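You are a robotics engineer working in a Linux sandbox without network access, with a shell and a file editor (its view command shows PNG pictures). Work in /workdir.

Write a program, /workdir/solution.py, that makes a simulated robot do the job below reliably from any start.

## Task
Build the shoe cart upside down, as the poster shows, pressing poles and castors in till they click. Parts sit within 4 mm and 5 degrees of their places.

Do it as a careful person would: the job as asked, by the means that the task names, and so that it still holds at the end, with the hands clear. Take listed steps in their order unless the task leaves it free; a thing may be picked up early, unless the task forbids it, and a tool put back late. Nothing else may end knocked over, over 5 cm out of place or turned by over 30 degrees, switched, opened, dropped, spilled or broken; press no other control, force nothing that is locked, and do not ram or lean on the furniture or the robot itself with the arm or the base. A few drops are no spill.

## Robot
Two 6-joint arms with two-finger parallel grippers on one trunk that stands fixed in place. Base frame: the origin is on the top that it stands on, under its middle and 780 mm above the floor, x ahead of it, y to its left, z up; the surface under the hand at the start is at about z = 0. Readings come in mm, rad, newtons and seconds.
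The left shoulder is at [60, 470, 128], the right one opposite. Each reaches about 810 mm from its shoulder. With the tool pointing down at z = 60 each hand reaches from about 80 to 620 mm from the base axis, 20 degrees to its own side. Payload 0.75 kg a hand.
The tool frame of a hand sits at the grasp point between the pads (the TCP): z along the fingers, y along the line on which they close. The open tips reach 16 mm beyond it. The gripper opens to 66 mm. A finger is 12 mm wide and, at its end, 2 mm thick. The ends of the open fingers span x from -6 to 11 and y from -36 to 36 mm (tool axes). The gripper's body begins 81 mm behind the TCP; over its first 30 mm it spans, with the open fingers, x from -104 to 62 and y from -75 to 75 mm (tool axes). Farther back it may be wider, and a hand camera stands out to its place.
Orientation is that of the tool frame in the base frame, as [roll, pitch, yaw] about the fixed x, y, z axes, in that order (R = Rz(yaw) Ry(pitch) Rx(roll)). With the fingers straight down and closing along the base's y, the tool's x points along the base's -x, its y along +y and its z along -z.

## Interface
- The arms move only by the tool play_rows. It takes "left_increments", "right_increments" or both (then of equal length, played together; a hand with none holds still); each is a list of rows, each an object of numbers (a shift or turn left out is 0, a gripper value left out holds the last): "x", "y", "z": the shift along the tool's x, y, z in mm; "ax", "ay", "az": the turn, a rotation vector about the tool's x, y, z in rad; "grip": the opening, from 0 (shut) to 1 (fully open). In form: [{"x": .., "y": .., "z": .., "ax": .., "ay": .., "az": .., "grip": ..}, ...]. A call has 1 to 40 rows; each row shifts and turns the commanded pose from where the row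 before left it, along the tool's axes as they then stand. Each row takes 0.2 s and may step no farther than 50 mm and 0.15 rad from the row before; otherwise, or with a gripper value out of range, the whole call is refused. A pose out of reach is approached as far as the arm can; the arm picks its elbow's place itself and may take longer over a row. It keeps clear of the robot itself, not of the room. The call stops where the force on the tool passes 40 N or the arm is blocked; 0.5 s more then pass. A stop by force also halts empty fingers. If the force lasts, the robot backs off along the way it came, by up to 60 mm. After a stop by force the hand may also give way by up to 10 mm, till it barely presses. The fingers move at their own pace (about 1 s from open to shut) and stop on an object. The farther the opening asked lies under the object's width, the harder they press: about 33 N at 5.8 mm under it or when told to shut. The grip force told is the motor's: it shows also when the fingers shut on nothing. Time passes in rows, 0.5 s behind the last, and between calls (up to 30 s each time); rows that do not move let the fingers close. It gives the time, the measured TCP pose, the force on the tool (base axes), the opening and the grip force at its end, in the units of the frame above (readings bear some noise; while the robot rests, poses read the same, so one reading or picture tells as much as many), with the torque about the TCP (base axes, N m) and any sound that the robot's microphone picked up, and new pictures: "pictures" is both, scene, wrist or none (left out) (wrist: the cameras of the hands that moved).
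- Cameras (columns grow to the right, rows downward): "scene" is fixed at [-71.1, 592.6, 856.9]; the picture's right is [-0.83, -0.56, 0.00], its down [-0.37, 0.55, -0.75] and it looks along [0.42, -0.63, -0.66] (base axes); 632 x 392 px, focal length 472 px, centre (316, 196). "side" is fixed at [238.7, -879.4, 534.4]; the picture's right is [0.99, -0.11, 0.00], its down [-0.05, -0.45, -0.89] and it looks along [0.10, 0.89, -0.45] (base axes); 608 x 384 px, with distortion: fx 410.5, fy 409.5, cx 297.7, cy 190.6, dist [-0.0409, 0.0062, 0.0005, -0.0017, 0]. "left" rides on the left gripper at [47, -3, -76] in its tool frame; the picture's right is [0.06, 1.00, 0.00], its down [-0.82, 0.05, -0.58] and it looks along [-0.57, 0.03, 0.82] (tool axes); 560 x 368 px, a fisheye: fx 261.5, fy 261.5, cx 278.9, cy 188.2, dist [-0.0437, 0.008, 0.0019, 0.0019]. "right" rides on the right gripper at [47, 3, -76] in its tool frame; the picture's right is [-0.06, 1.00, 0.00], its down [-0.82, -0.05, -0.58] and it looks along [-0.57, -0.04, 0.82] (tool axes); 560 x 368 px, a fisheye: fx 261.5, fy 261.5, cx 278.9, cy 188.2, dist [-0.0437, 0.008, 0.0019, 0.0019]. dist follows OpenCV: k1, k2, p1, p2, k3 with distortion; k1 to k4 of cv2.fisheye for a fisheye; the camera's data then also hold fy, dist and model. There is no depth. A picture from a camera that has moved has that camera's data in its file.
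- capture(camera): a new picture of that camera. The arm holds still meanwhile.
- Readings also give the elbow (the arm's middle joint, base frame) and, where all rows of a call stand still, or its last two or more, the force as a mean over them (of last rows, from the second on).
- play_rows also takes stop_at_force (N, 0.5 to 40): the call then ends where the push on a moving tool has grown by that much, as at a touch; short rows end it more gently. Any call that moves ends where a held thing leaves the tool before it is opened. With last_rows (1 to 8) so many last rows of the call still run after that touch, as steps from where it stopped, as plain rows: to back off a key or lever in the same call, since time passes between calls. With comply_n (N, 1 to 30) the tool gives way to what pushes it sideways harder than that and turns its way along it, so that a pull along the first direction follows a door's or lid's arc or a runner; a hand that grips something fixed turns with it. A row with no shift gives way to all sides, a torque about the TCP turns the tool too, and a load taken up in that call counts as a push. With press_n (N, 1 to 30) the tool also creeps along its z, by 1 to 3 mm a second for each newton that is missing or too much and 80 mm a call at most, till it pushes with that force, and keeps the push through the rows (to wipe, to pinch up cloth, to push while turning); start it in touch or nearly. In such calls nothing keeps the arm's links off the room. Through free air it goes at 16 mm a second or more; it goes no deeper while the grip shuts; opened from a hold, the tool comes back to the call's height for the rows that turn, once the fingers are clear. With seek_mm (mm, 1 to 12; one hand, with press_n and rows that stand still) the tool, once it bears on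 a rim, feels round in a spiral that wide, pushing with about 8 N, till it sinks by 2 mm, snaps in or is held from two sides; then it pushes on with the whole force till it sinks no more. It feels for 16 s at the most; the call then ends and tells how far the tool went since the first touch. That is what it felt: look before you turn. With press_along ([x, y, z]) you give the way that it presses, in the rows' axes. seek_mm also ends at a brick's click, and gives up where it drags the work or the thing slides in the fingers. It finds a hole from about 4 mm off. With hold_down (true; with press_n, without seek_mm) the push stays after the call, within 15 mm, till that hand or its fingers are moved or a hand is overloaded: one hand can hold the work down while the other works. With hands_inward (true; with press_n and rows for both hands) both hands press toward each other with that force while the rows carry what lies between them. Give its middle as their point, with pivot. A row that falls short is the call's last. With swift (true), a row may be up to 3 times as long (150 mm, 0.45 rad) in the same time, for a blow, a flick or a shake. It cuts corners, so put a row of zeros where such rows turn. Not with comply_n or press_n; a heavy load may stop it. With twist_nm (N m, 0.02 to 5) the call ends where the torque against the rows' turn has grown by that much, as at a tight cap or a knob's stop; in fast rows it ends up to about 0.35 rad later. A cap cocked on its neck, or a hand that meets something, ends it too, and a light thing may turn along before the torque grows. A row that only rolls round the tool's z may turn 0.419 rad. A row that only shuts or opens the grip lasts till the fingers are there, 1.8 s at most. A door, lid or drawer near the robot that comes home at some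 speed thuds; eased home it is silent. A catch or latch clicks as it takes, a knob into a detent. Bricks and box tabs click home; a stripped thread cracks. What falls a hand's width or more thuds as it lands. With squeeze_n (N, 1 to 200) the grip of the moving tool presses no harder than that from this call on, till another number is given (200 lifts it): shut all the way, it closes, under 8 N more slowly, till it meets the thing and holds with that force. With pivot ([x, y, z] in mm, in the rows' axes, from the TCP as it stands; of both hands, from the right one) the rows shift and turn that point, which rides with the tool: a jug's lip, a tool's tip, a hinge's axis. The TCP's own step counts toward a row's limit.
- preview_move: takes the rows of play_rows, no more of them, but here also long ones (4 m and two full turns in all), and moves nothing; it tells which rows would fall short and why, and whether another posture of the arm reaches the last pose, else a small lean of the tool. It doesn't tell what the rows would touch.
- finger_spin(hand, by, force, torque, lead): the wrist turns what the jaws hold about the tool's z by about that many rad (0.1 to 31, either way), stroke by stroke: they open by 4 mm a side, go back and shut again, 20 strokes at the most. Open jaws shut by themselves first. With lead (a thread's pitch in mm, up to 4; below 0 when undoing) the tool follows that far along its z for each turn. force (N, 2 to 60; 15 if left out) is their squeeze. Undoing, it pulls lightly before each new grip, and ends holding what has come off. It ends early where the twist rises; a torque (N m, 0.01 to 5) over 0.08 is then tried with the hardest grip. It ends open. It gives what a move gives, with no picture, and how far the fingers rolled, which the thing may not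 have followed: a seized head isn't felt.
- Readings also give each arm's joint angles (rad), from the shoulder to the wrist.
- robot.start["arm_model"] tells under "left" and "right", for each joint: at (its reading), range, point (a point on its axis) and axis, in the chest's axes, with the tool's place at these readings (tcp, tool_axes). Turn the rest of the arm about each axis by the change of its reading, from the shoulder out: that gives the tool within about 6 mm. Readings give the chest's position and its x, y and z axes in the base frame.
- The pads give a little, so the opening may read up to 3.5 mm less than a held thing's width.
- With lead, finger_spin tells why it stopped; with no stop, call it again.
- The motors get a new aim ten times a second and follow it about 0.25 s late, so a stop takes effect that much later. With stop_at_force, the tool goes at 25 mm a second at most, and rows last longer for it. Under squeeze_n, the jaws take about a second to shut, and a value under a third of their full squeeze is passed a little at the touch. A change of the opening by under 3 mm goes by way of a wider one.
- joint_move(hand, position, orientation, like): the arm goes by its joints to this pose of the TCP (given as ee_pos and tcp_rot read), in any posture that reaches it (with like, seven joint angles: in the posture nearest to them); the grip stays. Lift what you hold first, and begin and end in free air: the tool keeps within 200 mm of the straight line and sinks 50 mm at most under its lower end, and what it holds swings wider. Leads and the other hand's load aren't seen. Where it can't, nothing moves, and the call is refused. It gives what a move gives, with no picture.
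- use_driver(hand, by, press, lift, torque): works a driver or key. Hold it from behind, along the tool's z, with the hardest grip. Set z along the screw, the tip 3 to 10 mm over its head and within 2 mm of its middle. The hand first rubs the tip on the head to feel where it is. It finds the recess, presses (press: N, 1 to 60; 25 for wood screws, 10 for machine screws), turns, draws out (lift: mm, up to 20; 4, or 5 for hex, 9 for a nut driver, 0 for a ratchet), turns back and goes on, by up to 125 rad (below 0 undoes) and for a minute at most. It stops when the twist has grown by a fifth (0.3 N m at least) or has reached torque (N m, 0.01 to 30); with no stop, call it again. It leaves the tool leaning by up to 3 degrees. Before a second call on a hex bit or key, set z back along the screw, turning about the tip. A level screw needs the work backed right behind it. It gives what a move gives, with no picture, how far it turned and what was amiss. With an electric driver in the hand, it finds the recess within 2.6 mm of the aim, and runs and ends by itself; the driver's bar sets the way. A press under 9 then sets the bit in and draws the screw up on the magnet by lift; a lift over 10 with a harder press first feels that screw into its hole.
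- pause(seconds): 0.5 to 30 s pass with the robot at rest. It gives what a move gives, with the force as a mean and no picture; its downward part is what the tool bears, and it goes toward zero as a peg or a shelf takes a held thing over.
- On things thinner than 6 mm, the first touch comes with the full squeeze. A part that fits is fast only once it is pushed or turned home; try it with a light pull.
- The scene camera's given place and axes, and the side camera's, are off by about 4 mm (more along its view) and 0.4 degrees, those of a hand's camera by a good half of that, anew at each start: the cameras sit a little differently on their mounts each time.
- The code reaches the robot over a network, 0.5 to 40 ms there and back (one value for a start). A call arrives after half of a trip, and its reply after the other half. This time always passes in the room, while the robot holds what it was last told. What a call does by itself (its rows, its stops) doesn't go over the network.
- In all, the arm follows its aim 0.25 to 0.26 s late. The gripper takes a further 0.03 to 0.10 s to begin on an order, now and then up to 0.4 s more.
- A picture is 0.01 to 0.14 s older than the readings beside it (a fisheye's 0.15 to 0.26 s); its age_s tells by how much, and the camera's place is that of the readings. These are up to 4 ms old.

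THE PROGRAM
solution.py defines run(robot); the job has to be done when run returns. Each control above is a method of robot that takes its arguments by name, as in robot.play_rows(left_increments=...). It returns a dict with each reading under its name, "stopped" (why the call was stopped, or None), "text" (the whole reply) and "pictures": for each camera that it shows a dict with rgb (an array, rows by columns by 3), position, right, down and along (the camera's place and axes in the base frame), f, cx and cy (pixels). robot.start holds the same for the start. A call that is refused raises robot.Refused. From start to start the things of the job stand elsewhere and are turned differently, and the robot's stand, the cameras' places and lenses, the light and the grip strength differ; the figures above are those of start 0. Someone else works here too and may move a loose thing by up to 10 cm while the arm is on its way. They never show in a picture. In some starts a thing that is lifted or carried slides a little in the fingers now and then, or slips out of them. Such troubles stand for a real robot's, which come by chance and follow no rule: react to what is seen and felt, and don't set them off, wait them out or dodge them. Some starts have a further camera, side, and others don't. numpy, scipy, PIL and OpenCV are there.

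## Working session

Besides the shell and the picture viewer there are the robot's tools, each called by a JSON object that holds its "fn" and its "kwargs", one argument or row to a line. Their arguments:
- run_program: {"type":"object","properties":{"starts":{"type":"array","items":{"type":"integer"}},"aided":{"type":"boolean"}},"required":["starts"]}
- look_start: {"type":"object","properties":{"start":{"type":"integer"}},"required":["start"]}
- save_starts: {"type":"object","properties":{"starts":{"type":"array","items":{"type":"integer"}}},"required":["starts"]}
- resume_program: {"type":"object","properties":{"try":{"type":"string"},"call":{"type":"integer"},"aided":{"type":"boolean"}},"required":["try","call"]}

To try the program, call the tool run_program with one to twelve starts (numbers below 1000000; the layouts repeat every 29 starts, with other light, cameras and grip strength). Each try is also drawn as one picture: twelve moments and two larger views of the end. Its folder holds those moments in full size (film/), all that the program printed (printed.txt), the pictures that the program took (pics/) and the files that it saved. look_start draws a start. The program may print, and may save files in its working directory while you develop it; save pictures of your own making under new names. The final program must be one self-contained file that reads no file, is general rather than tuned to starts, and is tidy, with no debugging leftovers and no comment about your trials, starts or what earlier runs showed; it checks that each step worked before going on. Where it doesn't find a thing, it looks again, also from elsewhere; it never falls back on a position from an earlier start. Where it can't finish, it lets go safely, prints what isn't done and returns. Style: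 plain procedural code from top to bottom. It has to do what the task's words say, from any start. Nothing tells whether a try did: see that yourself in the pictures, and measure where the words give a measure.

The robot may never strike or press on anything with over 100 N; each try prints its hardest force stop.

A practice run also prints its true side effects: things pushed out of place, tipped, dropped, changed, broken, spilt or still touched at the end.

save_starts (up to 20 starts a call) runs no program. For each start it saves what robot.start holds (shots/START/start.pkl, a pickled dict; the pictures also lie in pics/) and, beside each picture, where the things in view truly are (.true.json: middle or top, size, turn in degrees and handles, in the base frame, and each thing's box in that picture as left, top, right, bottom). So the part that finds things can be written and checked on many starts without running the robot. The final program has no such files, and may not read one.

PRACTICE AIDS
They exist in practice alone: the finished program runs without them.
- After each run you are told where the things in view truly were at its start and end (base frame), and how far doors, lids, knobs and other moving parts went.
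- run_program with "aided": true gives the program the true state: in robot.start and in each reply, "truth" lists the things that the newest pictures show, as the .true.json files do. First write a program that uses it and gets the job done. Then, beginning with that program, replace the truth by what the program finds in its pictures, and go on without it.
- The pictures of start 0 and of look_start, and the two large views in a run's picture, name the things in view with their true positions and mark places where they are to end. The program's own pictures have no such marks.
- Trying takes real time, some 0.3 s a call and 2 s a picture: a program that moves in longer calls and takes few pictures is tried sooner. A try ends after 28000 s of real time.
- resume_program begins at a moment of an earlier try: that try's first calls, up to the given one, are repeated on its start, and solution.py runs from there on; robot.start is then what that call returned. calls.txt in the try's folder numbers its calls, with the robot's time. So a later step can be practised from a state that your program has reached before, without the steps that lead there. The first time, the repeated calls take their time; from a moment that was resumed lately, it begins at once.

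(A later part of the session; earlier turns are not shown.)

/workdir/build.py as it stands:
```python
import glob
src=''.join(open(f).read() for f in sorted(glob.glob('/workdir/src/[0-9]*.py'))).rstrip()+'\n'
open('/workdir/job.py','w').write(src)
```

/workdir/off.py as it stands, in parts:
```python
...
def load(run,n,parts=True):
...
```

```bash
cd /workdir; grep -n -A22 'insert castor' runs/027_start12/out.txt | cut -c1-230 | head -90; grep -h HEARD runs/027_start*/out.txt | sed 's/.*HEARD//' | sort | uniq -c
```

```text
232:[794 3085s]  > insert castor left 0 w35 [-2. -1. 45.] z[0.8 0.  0.5]
233-[802 3136s]   < sight v136 off [ 0.6  0.9 34.8] tilt [0.  1.2] local [-1.1 -2.5 -2.1] doubt 0.0 sc [0.54, 0.67] | true [568.0, 110.0, 393.0] y177 t4 mine [562.5 123.5 392.2]
234-[809 3158s]   < poise off [-2.2  1.   8.6] tilt [-0.4  0.2]
235-[812 3163s]   < sight v138 off [-4.2 -4.8  5.3] tilt [-0.5  2.3] local [0.7 1.  0.2] doubt 0.29 sc [0.62, 0.61] | true [562.0, 103.0, 363.0] y177 t2 mine [559.4 120.9 365. ]
236-[825 3213s]   < poise off [-0.1  1.   2.9] tilt [-0.4  0.1]
237-[828 3220s]   < sight v140 off [-0.7  0.5  2.7] tilt [-0.3 -1.3] local [ 1.7  2.1 -0.4] doubt 0.3 sc [0.57, 0.54] | true [566.0, 108.0, 359.0] y177 t0 mine [564.1 125.6 361.7]
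238-[840 3286s]   < poise off [-4.4 -0.2  7. ] tilt [-0.5 -1.5]
239-[846 3313s]    HEARD ['heard: snap']
240-[847 3319s]   < press height 0.28 [-1.  0.] F [ 3.5 -2.3  1.8] 12.9/1 9.9/1 5.4/1 1.5/2 1.9/5 0.3/9 0.0/2
241-[849 3325s]  < insert white [395.7  14.9   3.2] -1.31 | true [397.0, 11.0, 21.0] y-2 t2 mine [395.7  15.5  20.2]
242-[849 3325s] CHECKPOINT state_849.pkl
243-[849 3325s] < fit_next None
244-[849 3325s] > fit_next castor [1, 2, 3]
245-[849 3328s]  > pick castor@[ 602. -143.   30.] right w35 [ 0.  0. 47.] z[ 1.   0.  -0.2]
246-[855 3364s]   locate v141 0.66 0.66 [ 1.4  1.5 56.  -1.7  0.9 -1.1]
247-[862 3381s]   locate v142 0.62 0.59 [-5.   2.3 37.8 -0.9  0.9  1.2]
248-[865 3387s]   locate v143 0.61 0.6 [ 4.1 -2.3 35.7  1.3  2.  -0.5]
249-[869 3398s]   arrived [ 1.  -1.8  0.5  0.3  0.1  0.2]
250-[870 3401s]   < grasp right 34.6 | true [599.0, -154.0, 8.0] y-6 t52 mine [ 599.2 -151.7   16.5]
251-[873 3413s]   < look_in_hand v144 0.56 [ 3.7  0.4  3.3 -0.1  5.3  1.7] gap 34.6
252-[873 3413s]  < pick gap 34.6
253:[873 3413s]  > insert castor right 1 w35 [ 4. -1. 50.] z[ 1.  -0.  -0.1]
254-[879 3452s]   < sight v146 off [-3.2  5.3 36.7] tilt [0.4 0.9] local [ 0.9 -4.  -2.6] doubt 0.42 sc [0.59, 0.52] | true [563.0, -67.0, 402.0] y-32 t3 mine [556.8 -75.3 400.3]
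255-[890 3495s]   < poise off [-1.5 -1.8  7. ] tilt [ 0.1 -0.8]
256-[893 3502s]   < sight v148 off [-0.3 -1.4  2.4] tilt [-0.6 -1.5] local [ 0.1 -4.3  1.9] doubt 0.52 sc [0.6, 0.57] | true [565.0, -75.0, 367.0] y-32 t2 mine [558.3 -84.3 370.7]
257-[905 3568s]   < poise off [-1.7 -0.1  7.8] tilt [-1.4 -1.9]
     33  ['heard: snap']
```

```bash
cd /workdir/src; cat 60_vision.py 78_survey.py
```

```text
# ---------------------------------------------------------------- pictures

def project(lens, points):
    """Pixels of points that are given in the camera's frame."""
    x, y, z = np.moveaxis(points, -1, 0)
    k = lens.get("dist")
    if lens.get("model") == "fisheye":
        radius = np.hypot(x, y) + 1e-9
        angle = np.arctan2(radius, z)
        scale = angle * np.polyval([*k[::-1], 1], angle * angle) / radius
        u, v = x * scale, y * scale
    else:
        u, v = (np.clip(a / np.maximum(z, 1), -1.3, 1.3) for a in (x, y))
        if k is not None:
            square = u * u + v * v
            scale = np.polyval([k[4], k[1], k[0], 1], square)
            u, v = (u * scale + 2 * k[2] * u * v + k[3] * (square + 2 * u * u),
                    v * scale + 2 * k[3] * u * v + k[2] * (square + 2 * v * v))
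    return np.stack([lens["cx"] + lens["f"] * u, lens["cy"] + lens.get("fy", lens["f"]) * v], -1)


def sample(image, pixels):
    """The image's values between its pixels; 0 outside it."""
    flat = pixels.reshape(-1, 2).astype(np.float32)
    table = np.pad(flat, ((0, 512 - len(flat) % 512), (0, 0))).reshape(-1, 512, 2)
    values = cv2.remap(image, table, None, cv2.INTER_LINEAR).reshape((-1,) + image.shape[2:])
    return values[:len(flat)].reshape(pixels.shape[:-1] + image.shape[2:])


def blur(image, sigma):
    return cv2.GaussianBlur(image, (0, 0), sigma)


def camera_pose(picture):
    u, _, v = np.linalg.svd(np.array([picture[k] for k in ("right", "down", "along")]).T)
    return frame(u @ v, picture["position"])


def silhouette(lens, solids, T, grow):
    """Where solids at the camera-frame pose T lie in the picture."""
    mask = np.zeros(lens["rgb"].shape[:2], np.uint8)
    share = np.linspace(0, 1, 5)[:, None, None]
    for solid in solids:
        points = solid.edges[:, 0] * share + solid.edges[:, 1] * (1 - share)
        pixels = project(lens, apply(T, points.reshape(-1, 3)))
        cv2.fillConvexPoly(mask, cv2.convexHull(pixels.round().astype(np.int32)), 1)
    return cv2.dilate(mask, cv2.getStructuringElement(cv2.MORPH_ELLIPSE, (2 * grow + 1,) * 2)) > 0


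def free_area(hand, gap, tips_free=False):
    """The part of a hand camera's picture that shows neither its fingers nor the lens's rim."""
    lens, area = S.lenses[hand], np.zeros(S.lenses[hand]["rgb"].shape[:2], np.float32)
    rows, columns = np.indices(area.shape)
    area[3:-3, 3:-3] = (np.hypot(columns - lens["cx"], rows - lens["cy"]) <= 272)[3:-3, 3:-3]
    fingers = finger_shape(round(gap)).solids[2 * tips_free:]
    return area * ~silhouette(lens, fingers, inv(S.mount[hand]), 12 if tips_free else 4)


def share_in_view(hand, gap, points):
    """How plainly the hand's camera sees points that are given in its frame, on the average."""
    return sample(blur(free_area(hand, gap), 6), project(S.lenses[hand], points)).mean(-1)


def make_view(camera, picture, tips_free=False):
    """A picture made ready for fitting, with the camera's pose and the arms that may hide things."""
    rgb = blur(picture["rgb"].astype(np.float32), .7)
    red, green, blue = np.moveaxis(rgb, -1, 0)
    hues = blur(np.dstack([2 * (red - blue), 3 * green - 1.5 * (red + blue)]), .7)
    view = Record(camera=camera, lens=picture, features=np.dstack([rgb.mean(2), hues]),
                  tints=np.log(rgb + 8) @ np.float32([[1 / 3, 1, -.5], [1 / 3, 0, 1], [1 / 3, -1, -.5]]),
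                  level=blur(rgb.mean(2), 4) + 25, fields={}, usable=np.zeros(red.shape, np.float32),
                  pose=camera_pose(picture), spread=np.array([4, 4, 6, .007, .007, .007]),
                  arms=[b for hand in OTHER if hand != camera for b in arm_bodies(hand)])
    view.usable[3:-3, 3:-3] = 1
    if camera in OTHER:
        view.q, view.pose = S.q[camera].copy(), tool(camera) @ S.mount[camera]
        view.spread = np.array([2, 2, 2, .008, .008, .008])
        view.usable = free_area(camera, opening(camera), tips_free)
    dx, dy = (cv2.Sobel(view.features, -1, *d) / 8 / view.level[..., None] for d in ((1, 0), (0, 1)))
    xx, xy, yy = (blur((a * b).sum(2), 1.2) * view.usable for a, b in ((dx, dx), (dx, dy), (dy, dy)))
    view.grain = np.dstack([xx - yy, 2 * xy]) / (xx + yy + .03 ** 2)[..., None]
    return view


def take(*cameras):
    """New views, taken once the arms have come to rest."""
    call("pause", seconds=.5)
    return [make_view(c, call("capture", camera=c)["pictures"][c]) for c in cameras]


def likeness(view, colour):
    """How much each pixel has the colour, from 0 to 1."""
    if colour not in view.fields:
        tints = np.maximum(view.tints - S.white_tint[view.camera], [DARKEST, -9, -9])
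        view.fields[colour] = np.exp(-.3 * np.float32(((tints - colour[0]) / colour[1]) ** 2).sum(2) ** 1.5)
    return view.fields[colour]


def edge_field(view, colour, softness):
    """For each pixel the grain of the picture's edges, and the way in which the colour ends."""
    if (colour, softness) not in view.fields:
        like = blur(likeness(view, colour), 1.2)
        fall = np.dstack([-.35 * cv2.Sobel(like, -1, *d) * view.usable for d in ((1, 0), (0, 1))])
        view.fields[colour, softness] = blur(np.dstack([view.grain, fall]), softness)
    return view.fields[colour, softness]


# ---------------------------------------------------------------- fitting shapes to edges

def hidden(bodies, eye, points):
    """Which of the points have one of the bodies between them and the eye."""
    result = np.zeros(len(points), bool)
    length = norm(points - eye, axis=1)
    rays = (points - eye) / length[:, None]
    for form, T in bodies:
        origin, local = (eye - T[:3, 3]) @ T[:3, :3], rays @ T[:3, :3]
        for solid in form.solids:
            middle = solid.middle - origin
            near = np.flatnonzero(middle @ middle - (local @ middle) ** 2 < solid.radius ** 2)
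            if len(near):
                slope = local[near] @ solid.planes[:, :3].T + 1e-9
                depth = -(solid.planes[:, :3] @ origin + solid.planes[:, 3] + .15) / slope
                enter = np.where(slope < 0, depth, 0).max(1)
                leave = np.where(slope > 0, depth, np.inf).min(1)
                result[near] |= (enter < leave) & (enter < length[near] - 1)
    return result


def contour(form, eye):
    """Points on the shape's edges that face the eye, and the steps along them, anticlockwise."""
    pieces = [form.lines[(unit(eye - form.lines[:, 0]) * form.lines[:, 2]).sum(1) > .12, :2]]
    for solid in form.solids:
        one, two = (((eye - solid.edges[:, 0]) * solid.edges[:, k]).sum(1) > 0 for k in (2, 3))
        ends = solid.edges[(one != two) | (one & two & solid.crease), :2]
        inward = (np.cross(ends[:, 1] - ends[:, 0], eye - ends[:, 0]) * (solid.middle - ends[:, 0])).sum(1)
        pieces.append(np.where(inward[:, None, None] < 0, ends, ends[:, ::-1]))
    a, b = np.vstack(pieces).transpose(1, 0, 2)
    count = np.maximum(1, np.round(norm(b - a, axis=1) / form.step)).astype(int)
    k = np.repeat(np.arange(len(a)), count)
    along = ((b - a) / count[:, None])[k]
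    return a[k] + along * (np.arange(len(k)) - (np.cumsum(count) - count)[k] + .5)[:, None], along


def edges(view, camera, bodies, others):
    """The bodies' edge points that the camera sees: in space, in the picture, normals, weights."""
    eye, points, along = camera[:3, 3], [], []
    for form, T in bodies:
        p, a = contour(form, (eye - T[:3, 3]) @ T[:3, :3])
        points.append(apply(T, p))
        along.append(a @ T[:3, :3].T)
    points, along = np.vstack(points), np.vstack(along)
    local = apply(inv(camera), points)
    pixels = project(view.lens, local)
    tangent = (project(view.lens, local + .02 * along @ camera[:3, :3]) - pixels) * 50
    seen = (sample(view.usable, pixels) > .9) & (local[:, 2] > 5) & (norm(tangent, axis=1) > .2)
    seen[seen] = ~hidden(bodies + others + view.arms, eye, points[seen])
    return (points[seen], pixels[seen], unit(tangent[seen])[:, ::-1] * [-1, 1],
            np.minimum(norm(tangent[seen], axis=1) / 4, 1))


def nearest_edge(view, pixels, normals, span):
    """How far along each normal the picture has an edge, and how clear that is."""
    offsets = steps(-span - 1.5, span + 1.5, .5)
    line = pixels[:, None] + normals[:, None] * offsets[:, None]
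    side = normals[:, None, ::-1] * [1, -1]
    values = sum(sample(view.features, line + k * side) for k in (-1, 0, 1)) / 3
    slope = norm(values[:, 4:] - values[:, :-4], axis=2) / 2
    slope *= (sample(view.usable, line[:, 2:-2]) > .9) / (sample(view.level, pixels)[:, None] + 1e-3)
    before, here, after, offsets = slope[:, :-2], slope[:, 1:-1], slope[:, 2:], offsets[3:-3]
    peak = (here >= before) & (here > after) & (here > .012)
    best = (peak * here / (here + .08) * np.exp(-1.4 * (offsets / span) ** 2)).argmax(1)
    a, b, c, found = (m[np.arange(len(best)), best] for m in (before, here, after, peak))
    offset = offsets[best] + .25 * (a - c) / np.minimum(a - 2 * b + c, -1e-6)
    return found * offset, found * b / (b + .04)


def thing(parts, pivot, spread, pose=None):
    """Parts that move as one in a fit, about the pivot and by about the spread along its axes."""
    move = np.eye(4) if pose is None else pose @ inv(place_of(parts[0]))
    return Record(parts=parts, pose=pivot, spread=np.array(spread, float),
                  bodies=[(SHAPES[p.kind], inv(pivot) @ move @ place_of(p)) for p in parts])


def placed(item, pose):
    return [(form, pose @ T) for form, T in item.bodies]


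def bystanders(things):
    """The bodies that are not being fitted, but may hide those that are."""
    fitted = {id(part) for item in things for part in item.parts}
    return [body(part) for part in S.parts if id(part) not in fitted]


def fit(views, things, spans=(6, 4, 3, 2, 2)):
    """Adjust the cameras and the things together till the things' edges lie on the pictures'.

    Gives the cameras' and the things' new poses, each first part's pose, how much of each thing's
    outline was found (and, by view, found and expected) and the covariance of the adjustments.
    """
    items, n, others = views + things, len(views), bystanders(things)
    spread = np.array([item.spread for item in items])
    x, prior = np.zeros(spread.size), np.eye(spread.size)
    poses, tally = np.array([item.pose for item in items]), np.zeros((n, len(things), 2))
    for span in spans:
        rows, bodies = [], [placed(item, T) for item, T in zip(things, poses[n:])]
        for i, j in np.ndindex(n, len(things)):
            view, rest_of = views[i], sum(bodies[:j] + bodies[j + 1:], others)
            points, pixels, normals, weight = edges(view, poses[i], bodies[j], rest_of)
            offset, clear = nearest_edge(view, pixels, normals, span)
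            tally[i, j] = weight @ (clear * np.exp(-offset ** 2 / 2)), weight.sum()
            local = apply(inv(poses[i]), points)
            nudged = project(view.lens, local[:, None] + .01 * np.eye(3)) - pixels[:, None]
            pull = (nudged * normals[:, None]).sum(2) * 100 @ poses[i, :3, :3].T
            slopes = np.zeros((len(points),) + spread.shape)
            for k, sign in ((i, -1), (n + j, 1)):
                moment = np.cross(points - poses[k, :3, 3], pull)
                slopes[:, k] = sign * np.c_[pull @ poses[k, :3, :3], moment @ poses[k, :3, :3]]
            rows.append(((slopes * spread).reshape(len(points), x.size), offset, weight * clear))
        slopes, offset, weight = (np.concatenate(column) for column in zip(*rows))
        change = 0 * x
        for scale in np.maximum(span / np.array([1, 2, 3.5, 3.5]), .6):
            trust = weight / ((1 + ((offset - slopes @ change) / scale) ** 2) * (1 + span / 4)) ** 2
            information = slopes.T @ (slopes * trust[:, None]) + prior
            change = np.linalg.solve(information, slopes.T @ (trust * offset) - x)
        x, poses = x + change, poses @ twist(change.reshape(-1, 6) * spread)
    found, expected = tally.sum(0).T
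    return Record(cameras=poses[:n], poses=poses[n:], tally=tally, effort=x @ x,
                  places=[T @ item.bodies[0][1] for item, T in zip(things, poses[n:])],
                  scores=found / (expected + 3),
                  covariance=inv(information) * np.outer(spread, spread))


def agreement(views, item, moves, softness=.1, count=100):
    """How well the thing's outline suits edges and colours after each of the given small moves."""
    total, weights = np.zeros(len(moves)), 3
    bodies, others = placed(item, item.pose), bystanders([item])
    for view, colour in product(views, {form.colour: None for form, _ in bodies}):
        own = [b for b in bodies if b[0].colour == colour]
        points, _, normals, weight = edges(view, view.pose, own, bodies + others)
        some = slice(None, None, len(points) // count + 1)
        x, y = normals[some].T
        pixels = project(view.lens, apply(inv(view.pose) @ moves, points[some]))
        field = sample(edge_field(view, colour, softness), pixels)
        expected = np.c_[x * x - y * y, 2 * x * y, x, y] * weight[some, None] * some.step
        total += field.reshape(len(moves), -1) @ expected.ravel()
        weights += weight.sum()
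    return total / weights


def about(pivot, offsets):
    """Moves by the given shifts and turns in the pivot's frame."""
    return pivot @ twist(offsets) @ inv(pivot)


def aligned(view, item, span):
    """The view with its hand turned at the wrist, by up to span, so that it best suits the thing."""
    turns = grid([0], [0], [0], *[steps(-span, span, .011)] * 2, steps(-span, span, .02))
    wrist = backed(view.pose @ inv(S.mount[view.camera]), HAND_LENGTH)
    moves = about(frame(view.pose[:3, :3], wrist[:3, 3]), turns[norm(turns, axis=1) <= span])
    best = moves[agreement([view], item, moves, 2.5).argmax()]
    return Record(**{**vars(view), "pose": inv(best) @ view.pose})


def search(views, item, company=(), seeds=3):
    """The best fit of a thing that may lie off by its whole spread, along with other things."""
    offsets = np.zeros((1, 6))
    for scale, softness in ((1, 2.5), (.35, 1.2), (.12, .1)):
        parents = offsets[np.arange(1000) % len(offsets)]
        tries = np.vstack([offsets, parents + S.random.normal(size=(1000, 6)) * item.spread * scale])
        merit = agreement(views, item, about(item.pose, tries), softness)
        merit -= .002 * ((tries / item.spread) ** 2).sum(1)
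        offsets = []
        while len(offsets) < 12 and merit.max() > -np.inf:
            offsets.append(tries[merit.argmax()])
            merit[norm((tries - offsets[-1]) / item.spread, axis=1) < scale + .2] = -np.inf
        offsets = np.array(offsets)
    starts = [item] + [Record(**{**vars(item), "pose": item.pose @ twist(x)}) for x in offsets[:seeds]]
    return max((fit(views, [start, *company]) for start in starts), key=lambda f: f.scores.sum())


# ---------------------------------------------------------------- choosing where to look from

def look_at(hand, point, distance, elevations=(50, 90), unlike=(), show=None, novelty=None, avoid=()):
    """Bring a hand's camera to where it sees the point, from another side than the given eyes
    and clear of the bodies to avoid. Gives the view, or None."""
    n, draw = 5000, S.random.uniform
    show = point + grid(*[(-20, 20)] * 3) if show is None else show
    lengths = distance * draw(.85, 1.5, n)
    T = (at(point) @ rz(draw(-np.pi, np.pi, n)) @ ry(np.pi / 2 + draw(*elevations, n) * DEG)
         @ shift(z=-lengths) @ rz(draw(-np.pi, np.pi, n)) @ rx(draw(-12, 12, n) * DEG)
         @ ry(draw(12, 50, n) * DEG) @ at(-S.mount[hand][:3, 3]))
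    q, possible = posture(hand, T)
    q, cameras, lengths = q[possible], T[possible] @ S.mount[hand], lengths[possible]
    eyes = cameras[:, :3, 3]
    cost = 2.5 * lengths / distance + .5 * strain(q) + sweep(q, S.q[hand]) / 900
    cost += 6 * (1 - share_in_view(hand, opening(hand), apply(inv(cameras), show)))
    cost += novelty(q) if novelty else 0
    for eye in unlike:
        cost += 3 * (unit(eyes - point) @ unit(eye - point)) ** 2
    best, blocks = [], obstacles(hand) + blocks_of(avoid)
    for some in np.array_split(cost.argsort(), 5):
        if len(best) < 25 and len(some):
            room = arm_clearance(hand, q[some], opening(hand), blocks, S.held[hand], True)
            best = [*best, *some[room > S.margin]][:25]
    screens = FIXTURES + arm_bodies(OTHER[hand])
    screens += [body(p) for p in S.parts if norm(middle_of(p) - point) > 30]
    probes = point + 11 * np.vstack([np.eye(3)[:2], -np.eye(3)[:2], [0, 0, 0]])
    best.sort(key=lambda k: cost[k] + 3 * hidden(screens, eyes[k], probes).mean())
    for k in best[:3]:
        try:
            travel(hand, q[k])
            return take(hand)[0]
        except Trouble as trouble:
            print("looking from elsewhere:", trouble)
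    return None


# ---------------------------------------------------------------- searching the table

# Where the hands look for parts: beside the shelves first, then over the rest of the table.
FIRST_LOOKS = [(190, -100), (400, -100), (610, -100), (610, -310), (400, -310), (190, -310)]
MORE_LOOKS = [(330, -250), (500, -200), (550, -500), (330, -500), (610, 110), (400, 110), (170, 110),
              (200, 310), (400, 310), (600, 300)]
TOP_DECK = 288  # the height of the fitted blue shelf's deck


def of_kind(kind, on=None):
    return [part for part in S.parts if part.kind == kind and on in (None, part.on)]


def forget(part):
    S.parts = [p for p in S.parts if p is not part]


def best_views(views, point):
    """Up to three views that show what is round the point well."""
    def quality(view):
        local = apply(inv(view.pose), point + grid(*[(-18, 18)] * 3))
        return sample(open_area(view), project(view.lens, local)).mean() ** 2 / norm(local.mean(0))

    return sorted((v for v in views if quality(v) > .001), key=quality, reverse=True)[:3]


def close_look(point, eyes=()):
    """A view from near by, with whichever hand is free and gets there."""
    hands = sorted(OTHER, key=lambda hand: norm(SHOULDER[hand][:3, 3] - point))
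    views = (look_at(hand, point, 150, (40, 90), eyes) for hand in hands if not S.held[hand])
    return next((view for view in views if view), None)


def known_blocks(but=None):
    bodies = [body(p) for p in S.parts if p.kind != "rack" and p is not but]
    return blocks_of(FIXTURES + bodies) + S.furniture[:1]


def inspect(part):
    """Look at a small part from several sides till its pose is sure. Gives the fit, or None."""
    point, views, found = (part.pose @ DRUMS[part.kind][1])[:3, 3], [], None
    for _ in range(4):
        view = close_look(point, [v.pose[:3, 3] for v in views])
        views += [view] if view else []
        if len(views) >= 2 or (views and not view):
            near = [T[:3, 3] for T in spots(part.kind, views, 3, known_blocks(part), TOP_DECK * (point[2] > 200))
                    if 8 < norm(T[:3, 3] - point) < 50]
            found = max((recognise(part, p, views) for p in [point] + near[:1]), key=lambda f: f.merit)
            if found.merit < .45 or (found.merit > .65 and found.lead > .04) or not view:
                break
    return found if found and found.merit > .55 else None


def is_free(part):
    """Whether the part's middle lies outside all other things that are known."""
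    return clearance(np.r_[middle_of(part), 0][None], known_blocks(part)) > 4


def add_found(kind, views):
    """Note the parts of a kind that the views show and that are not known yet."""
    part, finds = Record(kind=kind, on="table", pose=np.eye(4)), []
    for floor in (0, TOP_DECK) if S.blue.on == "cart" else (0,):
        for spot in spots(kind, views, 7 - len(of_kind(kind)), known_blocks(), floor):
            near = best_views(views, spot[:3, 3])
            if near:
                finds.append(find_pole(part, spot, views) if kind == "pole"
                             else recognise(part, spot[:3, 3], near))
    for found in sorted(finds, key=lambda f: -f.merit):
        part.pose = found.places[0]
        if len(of_kind(kind)) < 4 and found.merit > (.65 if kind == "pole" else .42) and is_free(part):
            doubtful = kind != "pole" and (found.merit < .7 or len(found.views) < 2)
            found = inspect(part) if doubtful else found
            part.pose = found.places[0] if found else part.pose
            if found and is_free(part):
                new_part(kind, part.pose).inspected = doubtful


def add_rack(views):
    poles = np.array([p.pose @ shift(z=154) for p in of_kind("pole", "table")])
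    x, y, _ = np.median(poles[:, :3, 2], 0)
    rack = new_part("rack", at(np.r_[np.median(poles[:, :2, 3], 0), 28]) @ rz(np.arctan2(y, x)))
    found = search(views, thing([rack], rack.pose, (4, 3, .5, .001, .001, .01)))
    if found.scores[0] > .25:
        rack.pose = found.places[0]


def survey(kinds, near=None):
    """Search till four parts of each kind are known, beginning near the given point."""
    looks, views = [np.array([x, y, 15.]) for x, y in FIRST_LOOKS + MORE_LOOKS], []
    if near is not None:
        looks.sort(key=lambda point: norm(point[:2] - near[:2]))
        looks.insert(0, np.r_[near[:2], 15])
        if S.blue.on == "cart":
            looks.insert(1, middle_of(S.blue))
    for k, point in enumerate(looks):
        hand = "left" if point[1] > 60 else "right"
        if not S.held[OTHER[hand]]:
            rest(OTHER[hand])
        view = look_at(hand, point, 250, (50 if point[2] < 200 else 25, 90),
                       show=point + grid(*[(-100, 0, 100)] * 2, [0]))
        views += [view] if view else []
        if view and (near is not None or k + 1 >= len(FIRST_LOOKS)):
            for kind in [kind for kind in kinds if len(of_kind(kind)) < 4]:
                add_found(kind, views)
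                for one in views:
                    one.fields.clear()
                if len(of_kind("pole", "table")) == 4 and not of_kind("rack"):
                    add_rack(views)
            if all(len(of_kind(kind)) == 4 for kind in kinds):
                break
```

```bash
cd /workdir; sed -n '110,118p' runs/031_start3/calls.txt | cut -c1-300; cat t50.py; cat t58.py; cat off.py; head -c 1500 runs/031_start3/printed.txt
```

```text
110 230.5 s pause
111 230.5 s capture
112 232.8 s play_rows
113 233.7 s play_rows
114 234.8 s play_rows
115 236.2 s play_rows
116 237.7 s pause
117 239.2 s pause
118 239.2 s capture
import sys,pickle,numpy as np,cv2
run=sys.argv[1];ims=[]
for n in sys.argv[2:]:
    d=pickle.load(open(f'runs/{run}/views/{int(n):03d}.pkl','rb'));im=np.ascontiguousarray(d['lens']['rgb'][:368,:560]).copy()
    cv2.putText(im,f"{n} {d['camera']} c{d['call']}",(5,18),0,.6,(255,255,0),2);ims.append(im)
while len(ims)%3: ims.append(0*ims[0])
cv2.imwrite('v/a.png',np.vstack([np.hstack(ims[i:i+3]) for i in range(0,len(ims),3)])[...,::-1])
from off import *
import sys
ims=[]
for a in sys.argv[2:]:
    run,n=a.split(':');v=load(sys.argv[1]+'_start'+run,int(n))
    cs=[p for p in S.parts if p.kind=='castor'];T=tool(v.camera)
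    p=min(cs,key=lambda p:norm(middle_of(p)-(T@shift(z=30))[:3,3]))
    ts=[t for t in v.truth or [] if t['name']=='castor'];m=(p.pose@shift(11.7,0,22))[:3,3]
    t=min(ts,key=lambda t:norm(m-t['centre'])) if ts else None
    print(a,v.camera,'mine',m.round(),'tilt %.0f'%(np.arccos(p.pose[2,2])/DEG),t and (t['centre'],t['yaw'],t['tilt']),'gap',opening(v.camera))
    im=draw(v,[[body(p)]],scale=3);ims.append(label(crop(im,v,middle_of(p),3,95,size=400),a))
save(ims,cols=4)
"""offline helpers"""
import os;os.environ['OMP_NUM_THREADS']='1'
import build,job,pickle,json,glob,time,tab
from job import *
np.set_printoptions(suppress=True,linewidth=200,precision=2)
def fake(s):
    st=pickle.load(open(f'/workdir/shots/{s}/start.pkl','rb'))
    S.reply=st;S.q={h:read_joints(h) for h in OTHER};S.errors={h:0*ERROR_SPREAD for h in OTHER};S.parts=[];S.held={h:None for h in OTHER};S.rack=None
    S.random=np.random.default_rng(0);S.margin=16;S.white_tint={};S.lenses=st["pictures"];S.clutter_height=45
    S.mount={h:inv(frame(Rotation.from_euler('xyz',st[h+'_tcp_rot']).as_matrix(),st[h+'_ee_pos']))@camera_pose(st['pictures'][h]) for h in OTHER}
    return st
def picture(v,scale=1,gamma=.7):
    im=((v.lens['rgb']/255.)**gamma*255).astype(np.uint8);return cv2.resize(im,None,fx=scale,fy=scale,interpolation=cv2.INTER_CUBIC)
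COLS=[(255,0,0),(0,255,0),(255,0,255),(0,255,255),(255,255,0)]
def draw(v,groups,cam=None,scale=2,others=()):
    im=picture(v,scale)
    for k,b in enumerate(groups):
        for p in edges(v,v.pose if cam is None else cam,b,sum(groups[:k]+groups[k+1:],list(others)))[1]:
            x,y=((p+.5)*scale-.5).round().astype(int);im[y:y+1+(scale>2),x:x+1+(scale>2)]=COLS[k%5]
    return im
def crop(im,v,p,scale,half,cam=None,size=None):
    x,y=((project(v.lens,apply(inv(v.pose if cam is None else cam),[p])[0])+.5)*scale).astype(int);half=int(half*scale)
    x=int(np.clip(x,0,im.shape[1]));y=int(np.clip(y,0,im.shape[0]))
    im=np.pad(im,((half,half),(half,half),(0,0)))[y:y+2*half,x:x+2*half];return cv2.resize(im,(size,size),interpolation=cv2.INTER_AREA) if size else im
def save(ims,out='/workdir/v/a.png',cols=2):
    h=max(i.shape[0] for i in ims);w=max(i.shape[1] for i in ims);M=np.zeros((h*-(-len(ims)//cols),w*cols,3),np.uint8)
    for k,i in enumerate(ims): M[k//cols*h:k//cols*h+i.shape[0],k%cols*w:k%cols*w+i.shape[1]]=i if i.ndim==3 else i[...,None]
    cv2.imwrite(out,M[...,::-1])
def label(im,t):
    im=np.ascontiguousarray(im);cv2.putText(im,str(t),(3,12),0,.42,(255,255,0),1,cv2.LINE_AA);return im
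def load(run,n,parts=True):
    d=pickle.load(open(glob.glob(f'/workdir/runs/{run}/views/%03d.pkl'%n)[0],'rb'))
    S.q=d['q'];S.errors=d['errors'];S.mount=d['mount'];S.white_tint=d.get('white',{'left':np.array([5.18,-.01,.03]),'right':np.array([5.13,-.03,.03])});S.clutter_height=45;S.reply={h+'_finger_gap':d['gaps'][h] for h in OTHER}
    S.held={h:None for h in OTHER};S.random=getattr(S,'random',None) or np.random.default_rng(0);S.margin=18
    if parts:
        S.parts=[]
        for k,on,T in d['parts']: new_part(k,T).was=on
        if S.parts: S.white,S.blue=S.parts[:2]
    S.lenses={**pickle.load(open('/workdir/shots/0/start.pkl','rb'))['pictures'],d['camera']:d['lens']} if not hasattr(S,'lenses') else {**S.lenses,d['camera']:d['lens']}
    v=make_view(d['camera'],d['lens']);v.truth=d['truth'];v.n=n;return v
def room(wall=740,y=5): S.furniture,S.clutter=([moved(shift(wall,y),b) for b in bl] for bl in (FURNITURE,SIDE_CLUTTER))
room()
def state(path):
    d,c,v=pickle.load(open('/workdir/runs/'+path,'rb'));vars(S).update(d)
```

```bash
cd /workdir; for s in 3 7 24 25; do echo == $s; grep -B7 -A1 '! grasp' runs/031_start$s/out.txt | cut -c1-150 | grep -v 'trying\|< survey'; done
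```

```text
== 3
[101 346s]  < look_in_hand v33 0.5 [-0.1  0.9 -5.8 -1.5 -0.9  0.5] gap 34.3
[101 346s] < pick gap 34.3
[101 346s] > hand_over castor right 5.92
[105 373s]  < look_in_hand v34 0.59 [ 0.4  1.1 -6.  -0.4 -2.9  0.8] gap 34.2
[108 386s]  locate v35 0.59 0.59 [ 3.2  2.5 47.2 -0.2  5.5 -0.5]
[111 393s]  locate v36 0.54 0.55 [ 0.5 -0.6 38.4  0.7  1.6 -0.8]
[112 397s]  arrived [-0.3  1.2 -2.6 -0.1  0.2  0.1]
[115 403s]  ! grasp the left hand did not get hold of the castor
[115 403s] ! hand_over the left hand did not get hold of the castor
--
[286 1004s]  > inspect castor [  91.1 -202.6   17.1]
[292 1020s]  < inspect v72 [ 120.9 -174.6    3.8] 0.89 0.26
[292 1021s] > pick castor@[ 200. -116.   22.] tilt 92 right w43 [14.  4. 48.] z[-0.6 -0.8 -0.3] cost 2.5 wider 0.0
[296 1035s]  locate v73 0.56 0.55 [ 4.1  0.4 58.9  0.6  6.8 -0.9]
[300 1042s]  locate v74 0.54 0.53 [ 0.4  0.3 36.3 -0.1  0.1  1. ]
[301 1045s]  arrived [ 1.3  0.5 -1.3  0.1  0.2 -0.8]
[304 1051s]  ! grasp the right hand did not get hold of the castor
[304 1051s] ! pick the right hand did not get hold of the castor
--
[305 1053s] > inspect castor [ 181.8 -110.4   18.6]
[311 1069s] < inspect v76 [ 215.8 -130.6   12.9] 0.69 0.1
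[311 1069s] > pick castor@[ 450. -242.   27.] tilt 91 right w7 [-5. -9.  2.] z[0.5 0.9 0. ] cost 0.8 wider 0.0
[315 1083s]  locate v77 0.48 0.46 [-0.7 -0.7 58.  -1.6 -0.7  0.9]
[319 1090s]  locate v78 0.5 0.5 [-3.4  2.6 42.  -1.9 -0.5  1.1]
[322 1094s]  locate v79 0.51 0.48 [ 1.1 -0.3 32.   0.  -0.3  0.2]
[323 1097s]  arrived [-0.6  0.6 -3.  -0.4  0.2  0.2]
[327 1103s]  ! grasp the right hand did not get hold of the castor
[327 1103s] ! pick the right hand did not get hold of the castor
--
[328 1106s] CASTOR 1 offset [-3.6 -4.2]
[328 1107s] > inspect castor [ 436.7 -245.    24.2]
[334 1121s] < inspect v81 [ 469.7 -206.6   24.6] 0.74 0.27
[334 1121s] > pick castor@[ 188. -102.   13.] tilt 89 right w43 [14.  4. 48.] z[-0.6 -0.8 -0.3] cost 2.5 wider 0.0
[338 1131s]  locate v82 0.48 0.48 [-2.5 -4.5 55.2  0.7  0.4  1.9]
[342 1138s]  locate v83 0.5 0.5 [ 1.5  0.3 38.2  2.4 -0.4  1. ]
[343 1141s]  arrived [-0.7 -0.4 -1.3  0.1  0.2 -0.1]
[346 1146s]  ! grasp the right hand did not get hold of the castor
[346 1146s] ! pick the right hand did not get hold of the castor
== 7
[109 373s] < pick gap 41.5
[109 373s] > hand_over castor right 6.07
[113 383s]  < look_in_hand v36 0.67 [-1.3  1.4 -8.4 -0.2  1.   1.1] gap 41.5
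[116 396s]  locate v37 0.47 0.47 [-2.8 -2.7 70.2 -3.2  2.4  2.5]
[121 410s]  locate v38 0.44 0.44 [-7.9 -4.3 40.4 -1.3  1.8  1.4]
[125 423s]  locate v39 0.44 0.44 [ 1.   1.6 33.4  0.5 -0.6 -1. ]
[126 426s]  arrived [-1.5  4.1 -1.7 -0.2 -0.2 -0.2]
[129 432s]  ! grasp the left hand did not get hold of the castor
[129 432s] ! hand_over the left hand did not get hold of the castor
== 24
[90 305s] < inspect v31 [290.6 -86.7  12.4] 0.8 0.1
[90 305s] > inspect castor [ 450.2 -182.9   27.2]
[96 328s] < inspect v33 [ 490.3 -160.3   25. ] 0.84 0.14
[96 328s] > pick castor@[404. -65.  17.] tilt 100 left w7 [-5. -8. -2.] z[0.5 0.8 0.4] cost 0.8 wider 0.0
[101 346s]  locate v34 0.65 0.64 [ 1.2 -0.3 58.2 -2.1  0.9  0.1]
[104 351s]  locate v35 0.59 0.59 [-3.1 -0.2 36.8  3.7  1.1  2.6]
[105 354s]  arrived [-1.6  3.1 -3.3 -0.6 -0.3 -0.2]
[109 360s]  ! grasp the left hand did not get hold of the castor
[109 360s] ! pick the left hand did not get hold of the castor
--
[163 552s]  < grasp right 34.7 | true [198.0, -30.0, 229.0] y-61 t107 mine [195.1 -30.1 230.4]
[168 566s]  < look_in_hand v48 0.55 [-0.4  0.3 -0.2 -1.  -0.3 -0.6] gap 34.7
[168 566s] > hand_over castor right 6.04
[174 608s]  < look_in_hand v49 0.47 [-0.2  0.6 -0.8 -1.6 -1.5 -1.9] gap 34.7
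[177 619s]  locate v50 0.67 0.67 [-0.9 -4.7 48.4 -0.8 -2.9 -1.9]
[180 628s]  locate v51 0.67 0.67 [ 0.7  0.7 41.5  0.4  0.5 -0.4]
[181 633s]  arrived [-0.1  1.6 -1.7  0.1  0.2 -0.3]
[184 641s]  ! grasp the left hand did not get hold of the castor
[184 641s] ! hand_over the left hand did not get hold of the castor
[187 650s] < look_in_hand v52 0.56 [-0.4  0.6 -0.4 -1.2 -0.1 -1.8] gap 34.5
[187 650s] > hand_over castor right 6.04
[193 674s]  < look_in_hand v53 0.49 [-0.3  0.6 -0.4 -1.2  0.2 -1.8] gap 34.5
[196 687s]  locate v54 0.69 0.69 [-5.5  1.7 53.2  0.5 -2.2 -0.6]
[199 694s]  locate v55 0.68 0.68 [ 1.4 -1.4 38.7 -0.6 -1.3 -0.2]
[200 697s]  arrived [-1.   1.5 -1.6  0.1  0.1 -0.3]
[203 702s]  ! grasp the left hand did not get hold of the castor
[203 702s] ! hand_over the left hand did not get hold of the castor
== 25
[422 1318s]  > inspect castor [ 102.1 -250.5   48.3]
[428 1335s]  < inspect v98 [ 135.9 -279.1    5.2] 0.97 0.18
[428 1336s] > pick castor@[ 731. -131.   26.] tilt 179 right w7 [11. -6. -4.] z[-0.8  0.4  0.5] cost 3.0 wider 0.0
[432 1346s]  locate v99 0.57 0.55 [ 1.2  5.1 57.  -0.7 -0.1  1.1]
[437 1356s]  locate v100 0.58 0.58 [ 0.3  0.8 40.4  0.3 -0.2 -0.1]
[438 1359s]  arrived [-5.4  3.2 -3.4 -0.5 -0.7  0.1]
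[442 1365s]  ! grasp the right hand did not get hold of the castor
[442 1365s] ! pick the right hand did not get hold of the castor
--
[443 1368s] > inspect castor [ 716.8 -124.3   19.5]
[456 1419s] < inspect v104 [ 733.3 -127.7   65.2] 0.69 0.04
[456 1419s] > pick castor@[ 732. -127.   25.] tilt 178 right w7 [14. -0. -1.] z[-1.   0.   0.3] cost 3.0 wider 9.0
[461 1432s]  locate v105 0.62 0.53 [ 0.9 -3.9 53.3 -3.7  2.9 -1.7]
[465 1440s]  locate v106 0.61 0.6 [-2.6  5.9 44.6  3.3 -0.4  0.7]
[468 1446s]  locate v107 0.64 0.63 [ 1.5 -0.3 25.8 -4.3  1.2 -0.2]
[469 1449s]  arrived [-1.1  1.3 -1.5 -0.1 -0.1 -0. ]
[472 1454s]  ! grasp the right hand did not get hold of the castor
[472 1454s] ! pick the right hand did not get hold of the castor
```

```bash
cd /workdir; cat > t80.py <<'E'
"""overlay of fresh castor fit in raw views with finger positions"""
import sys,pickle,numpy as np,cv2
ims=[]
for a in sys.argv[2:]:
    s,n=a.split(':');d=pickle.load(open(f'runs/{sys.argv[1]}_start{s}/views/{int(n):03d}.pkl','rb'))
    im=((d['lens']['rgb']/255.)**.7*255).astype(np.uint8)[60:368,110:450];im=cv2.resize(im,None,fx=1.45,fy=1.45,interpolation=cv2.INTER_CUBIC)
    cv2.putText(im,f"{a} {d['camera']} c{d['call']}",(5,18),0,.6,(255,255,0),2);ims.append(im)
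while len(ims)%4: ims.append(0*ims[0])
cv2.imwrite('v/a.png',np.vstack([np.hstack(ims[i:i+4]) for i in range(0,len(ims),4)])[...,::-1])
E
python t80.py 031 3:34 3:35 3:36 3:37 24:49 24:51 24:52 24:55 7:36 7:38 7:39 7:40
```

```text
(no output)
```

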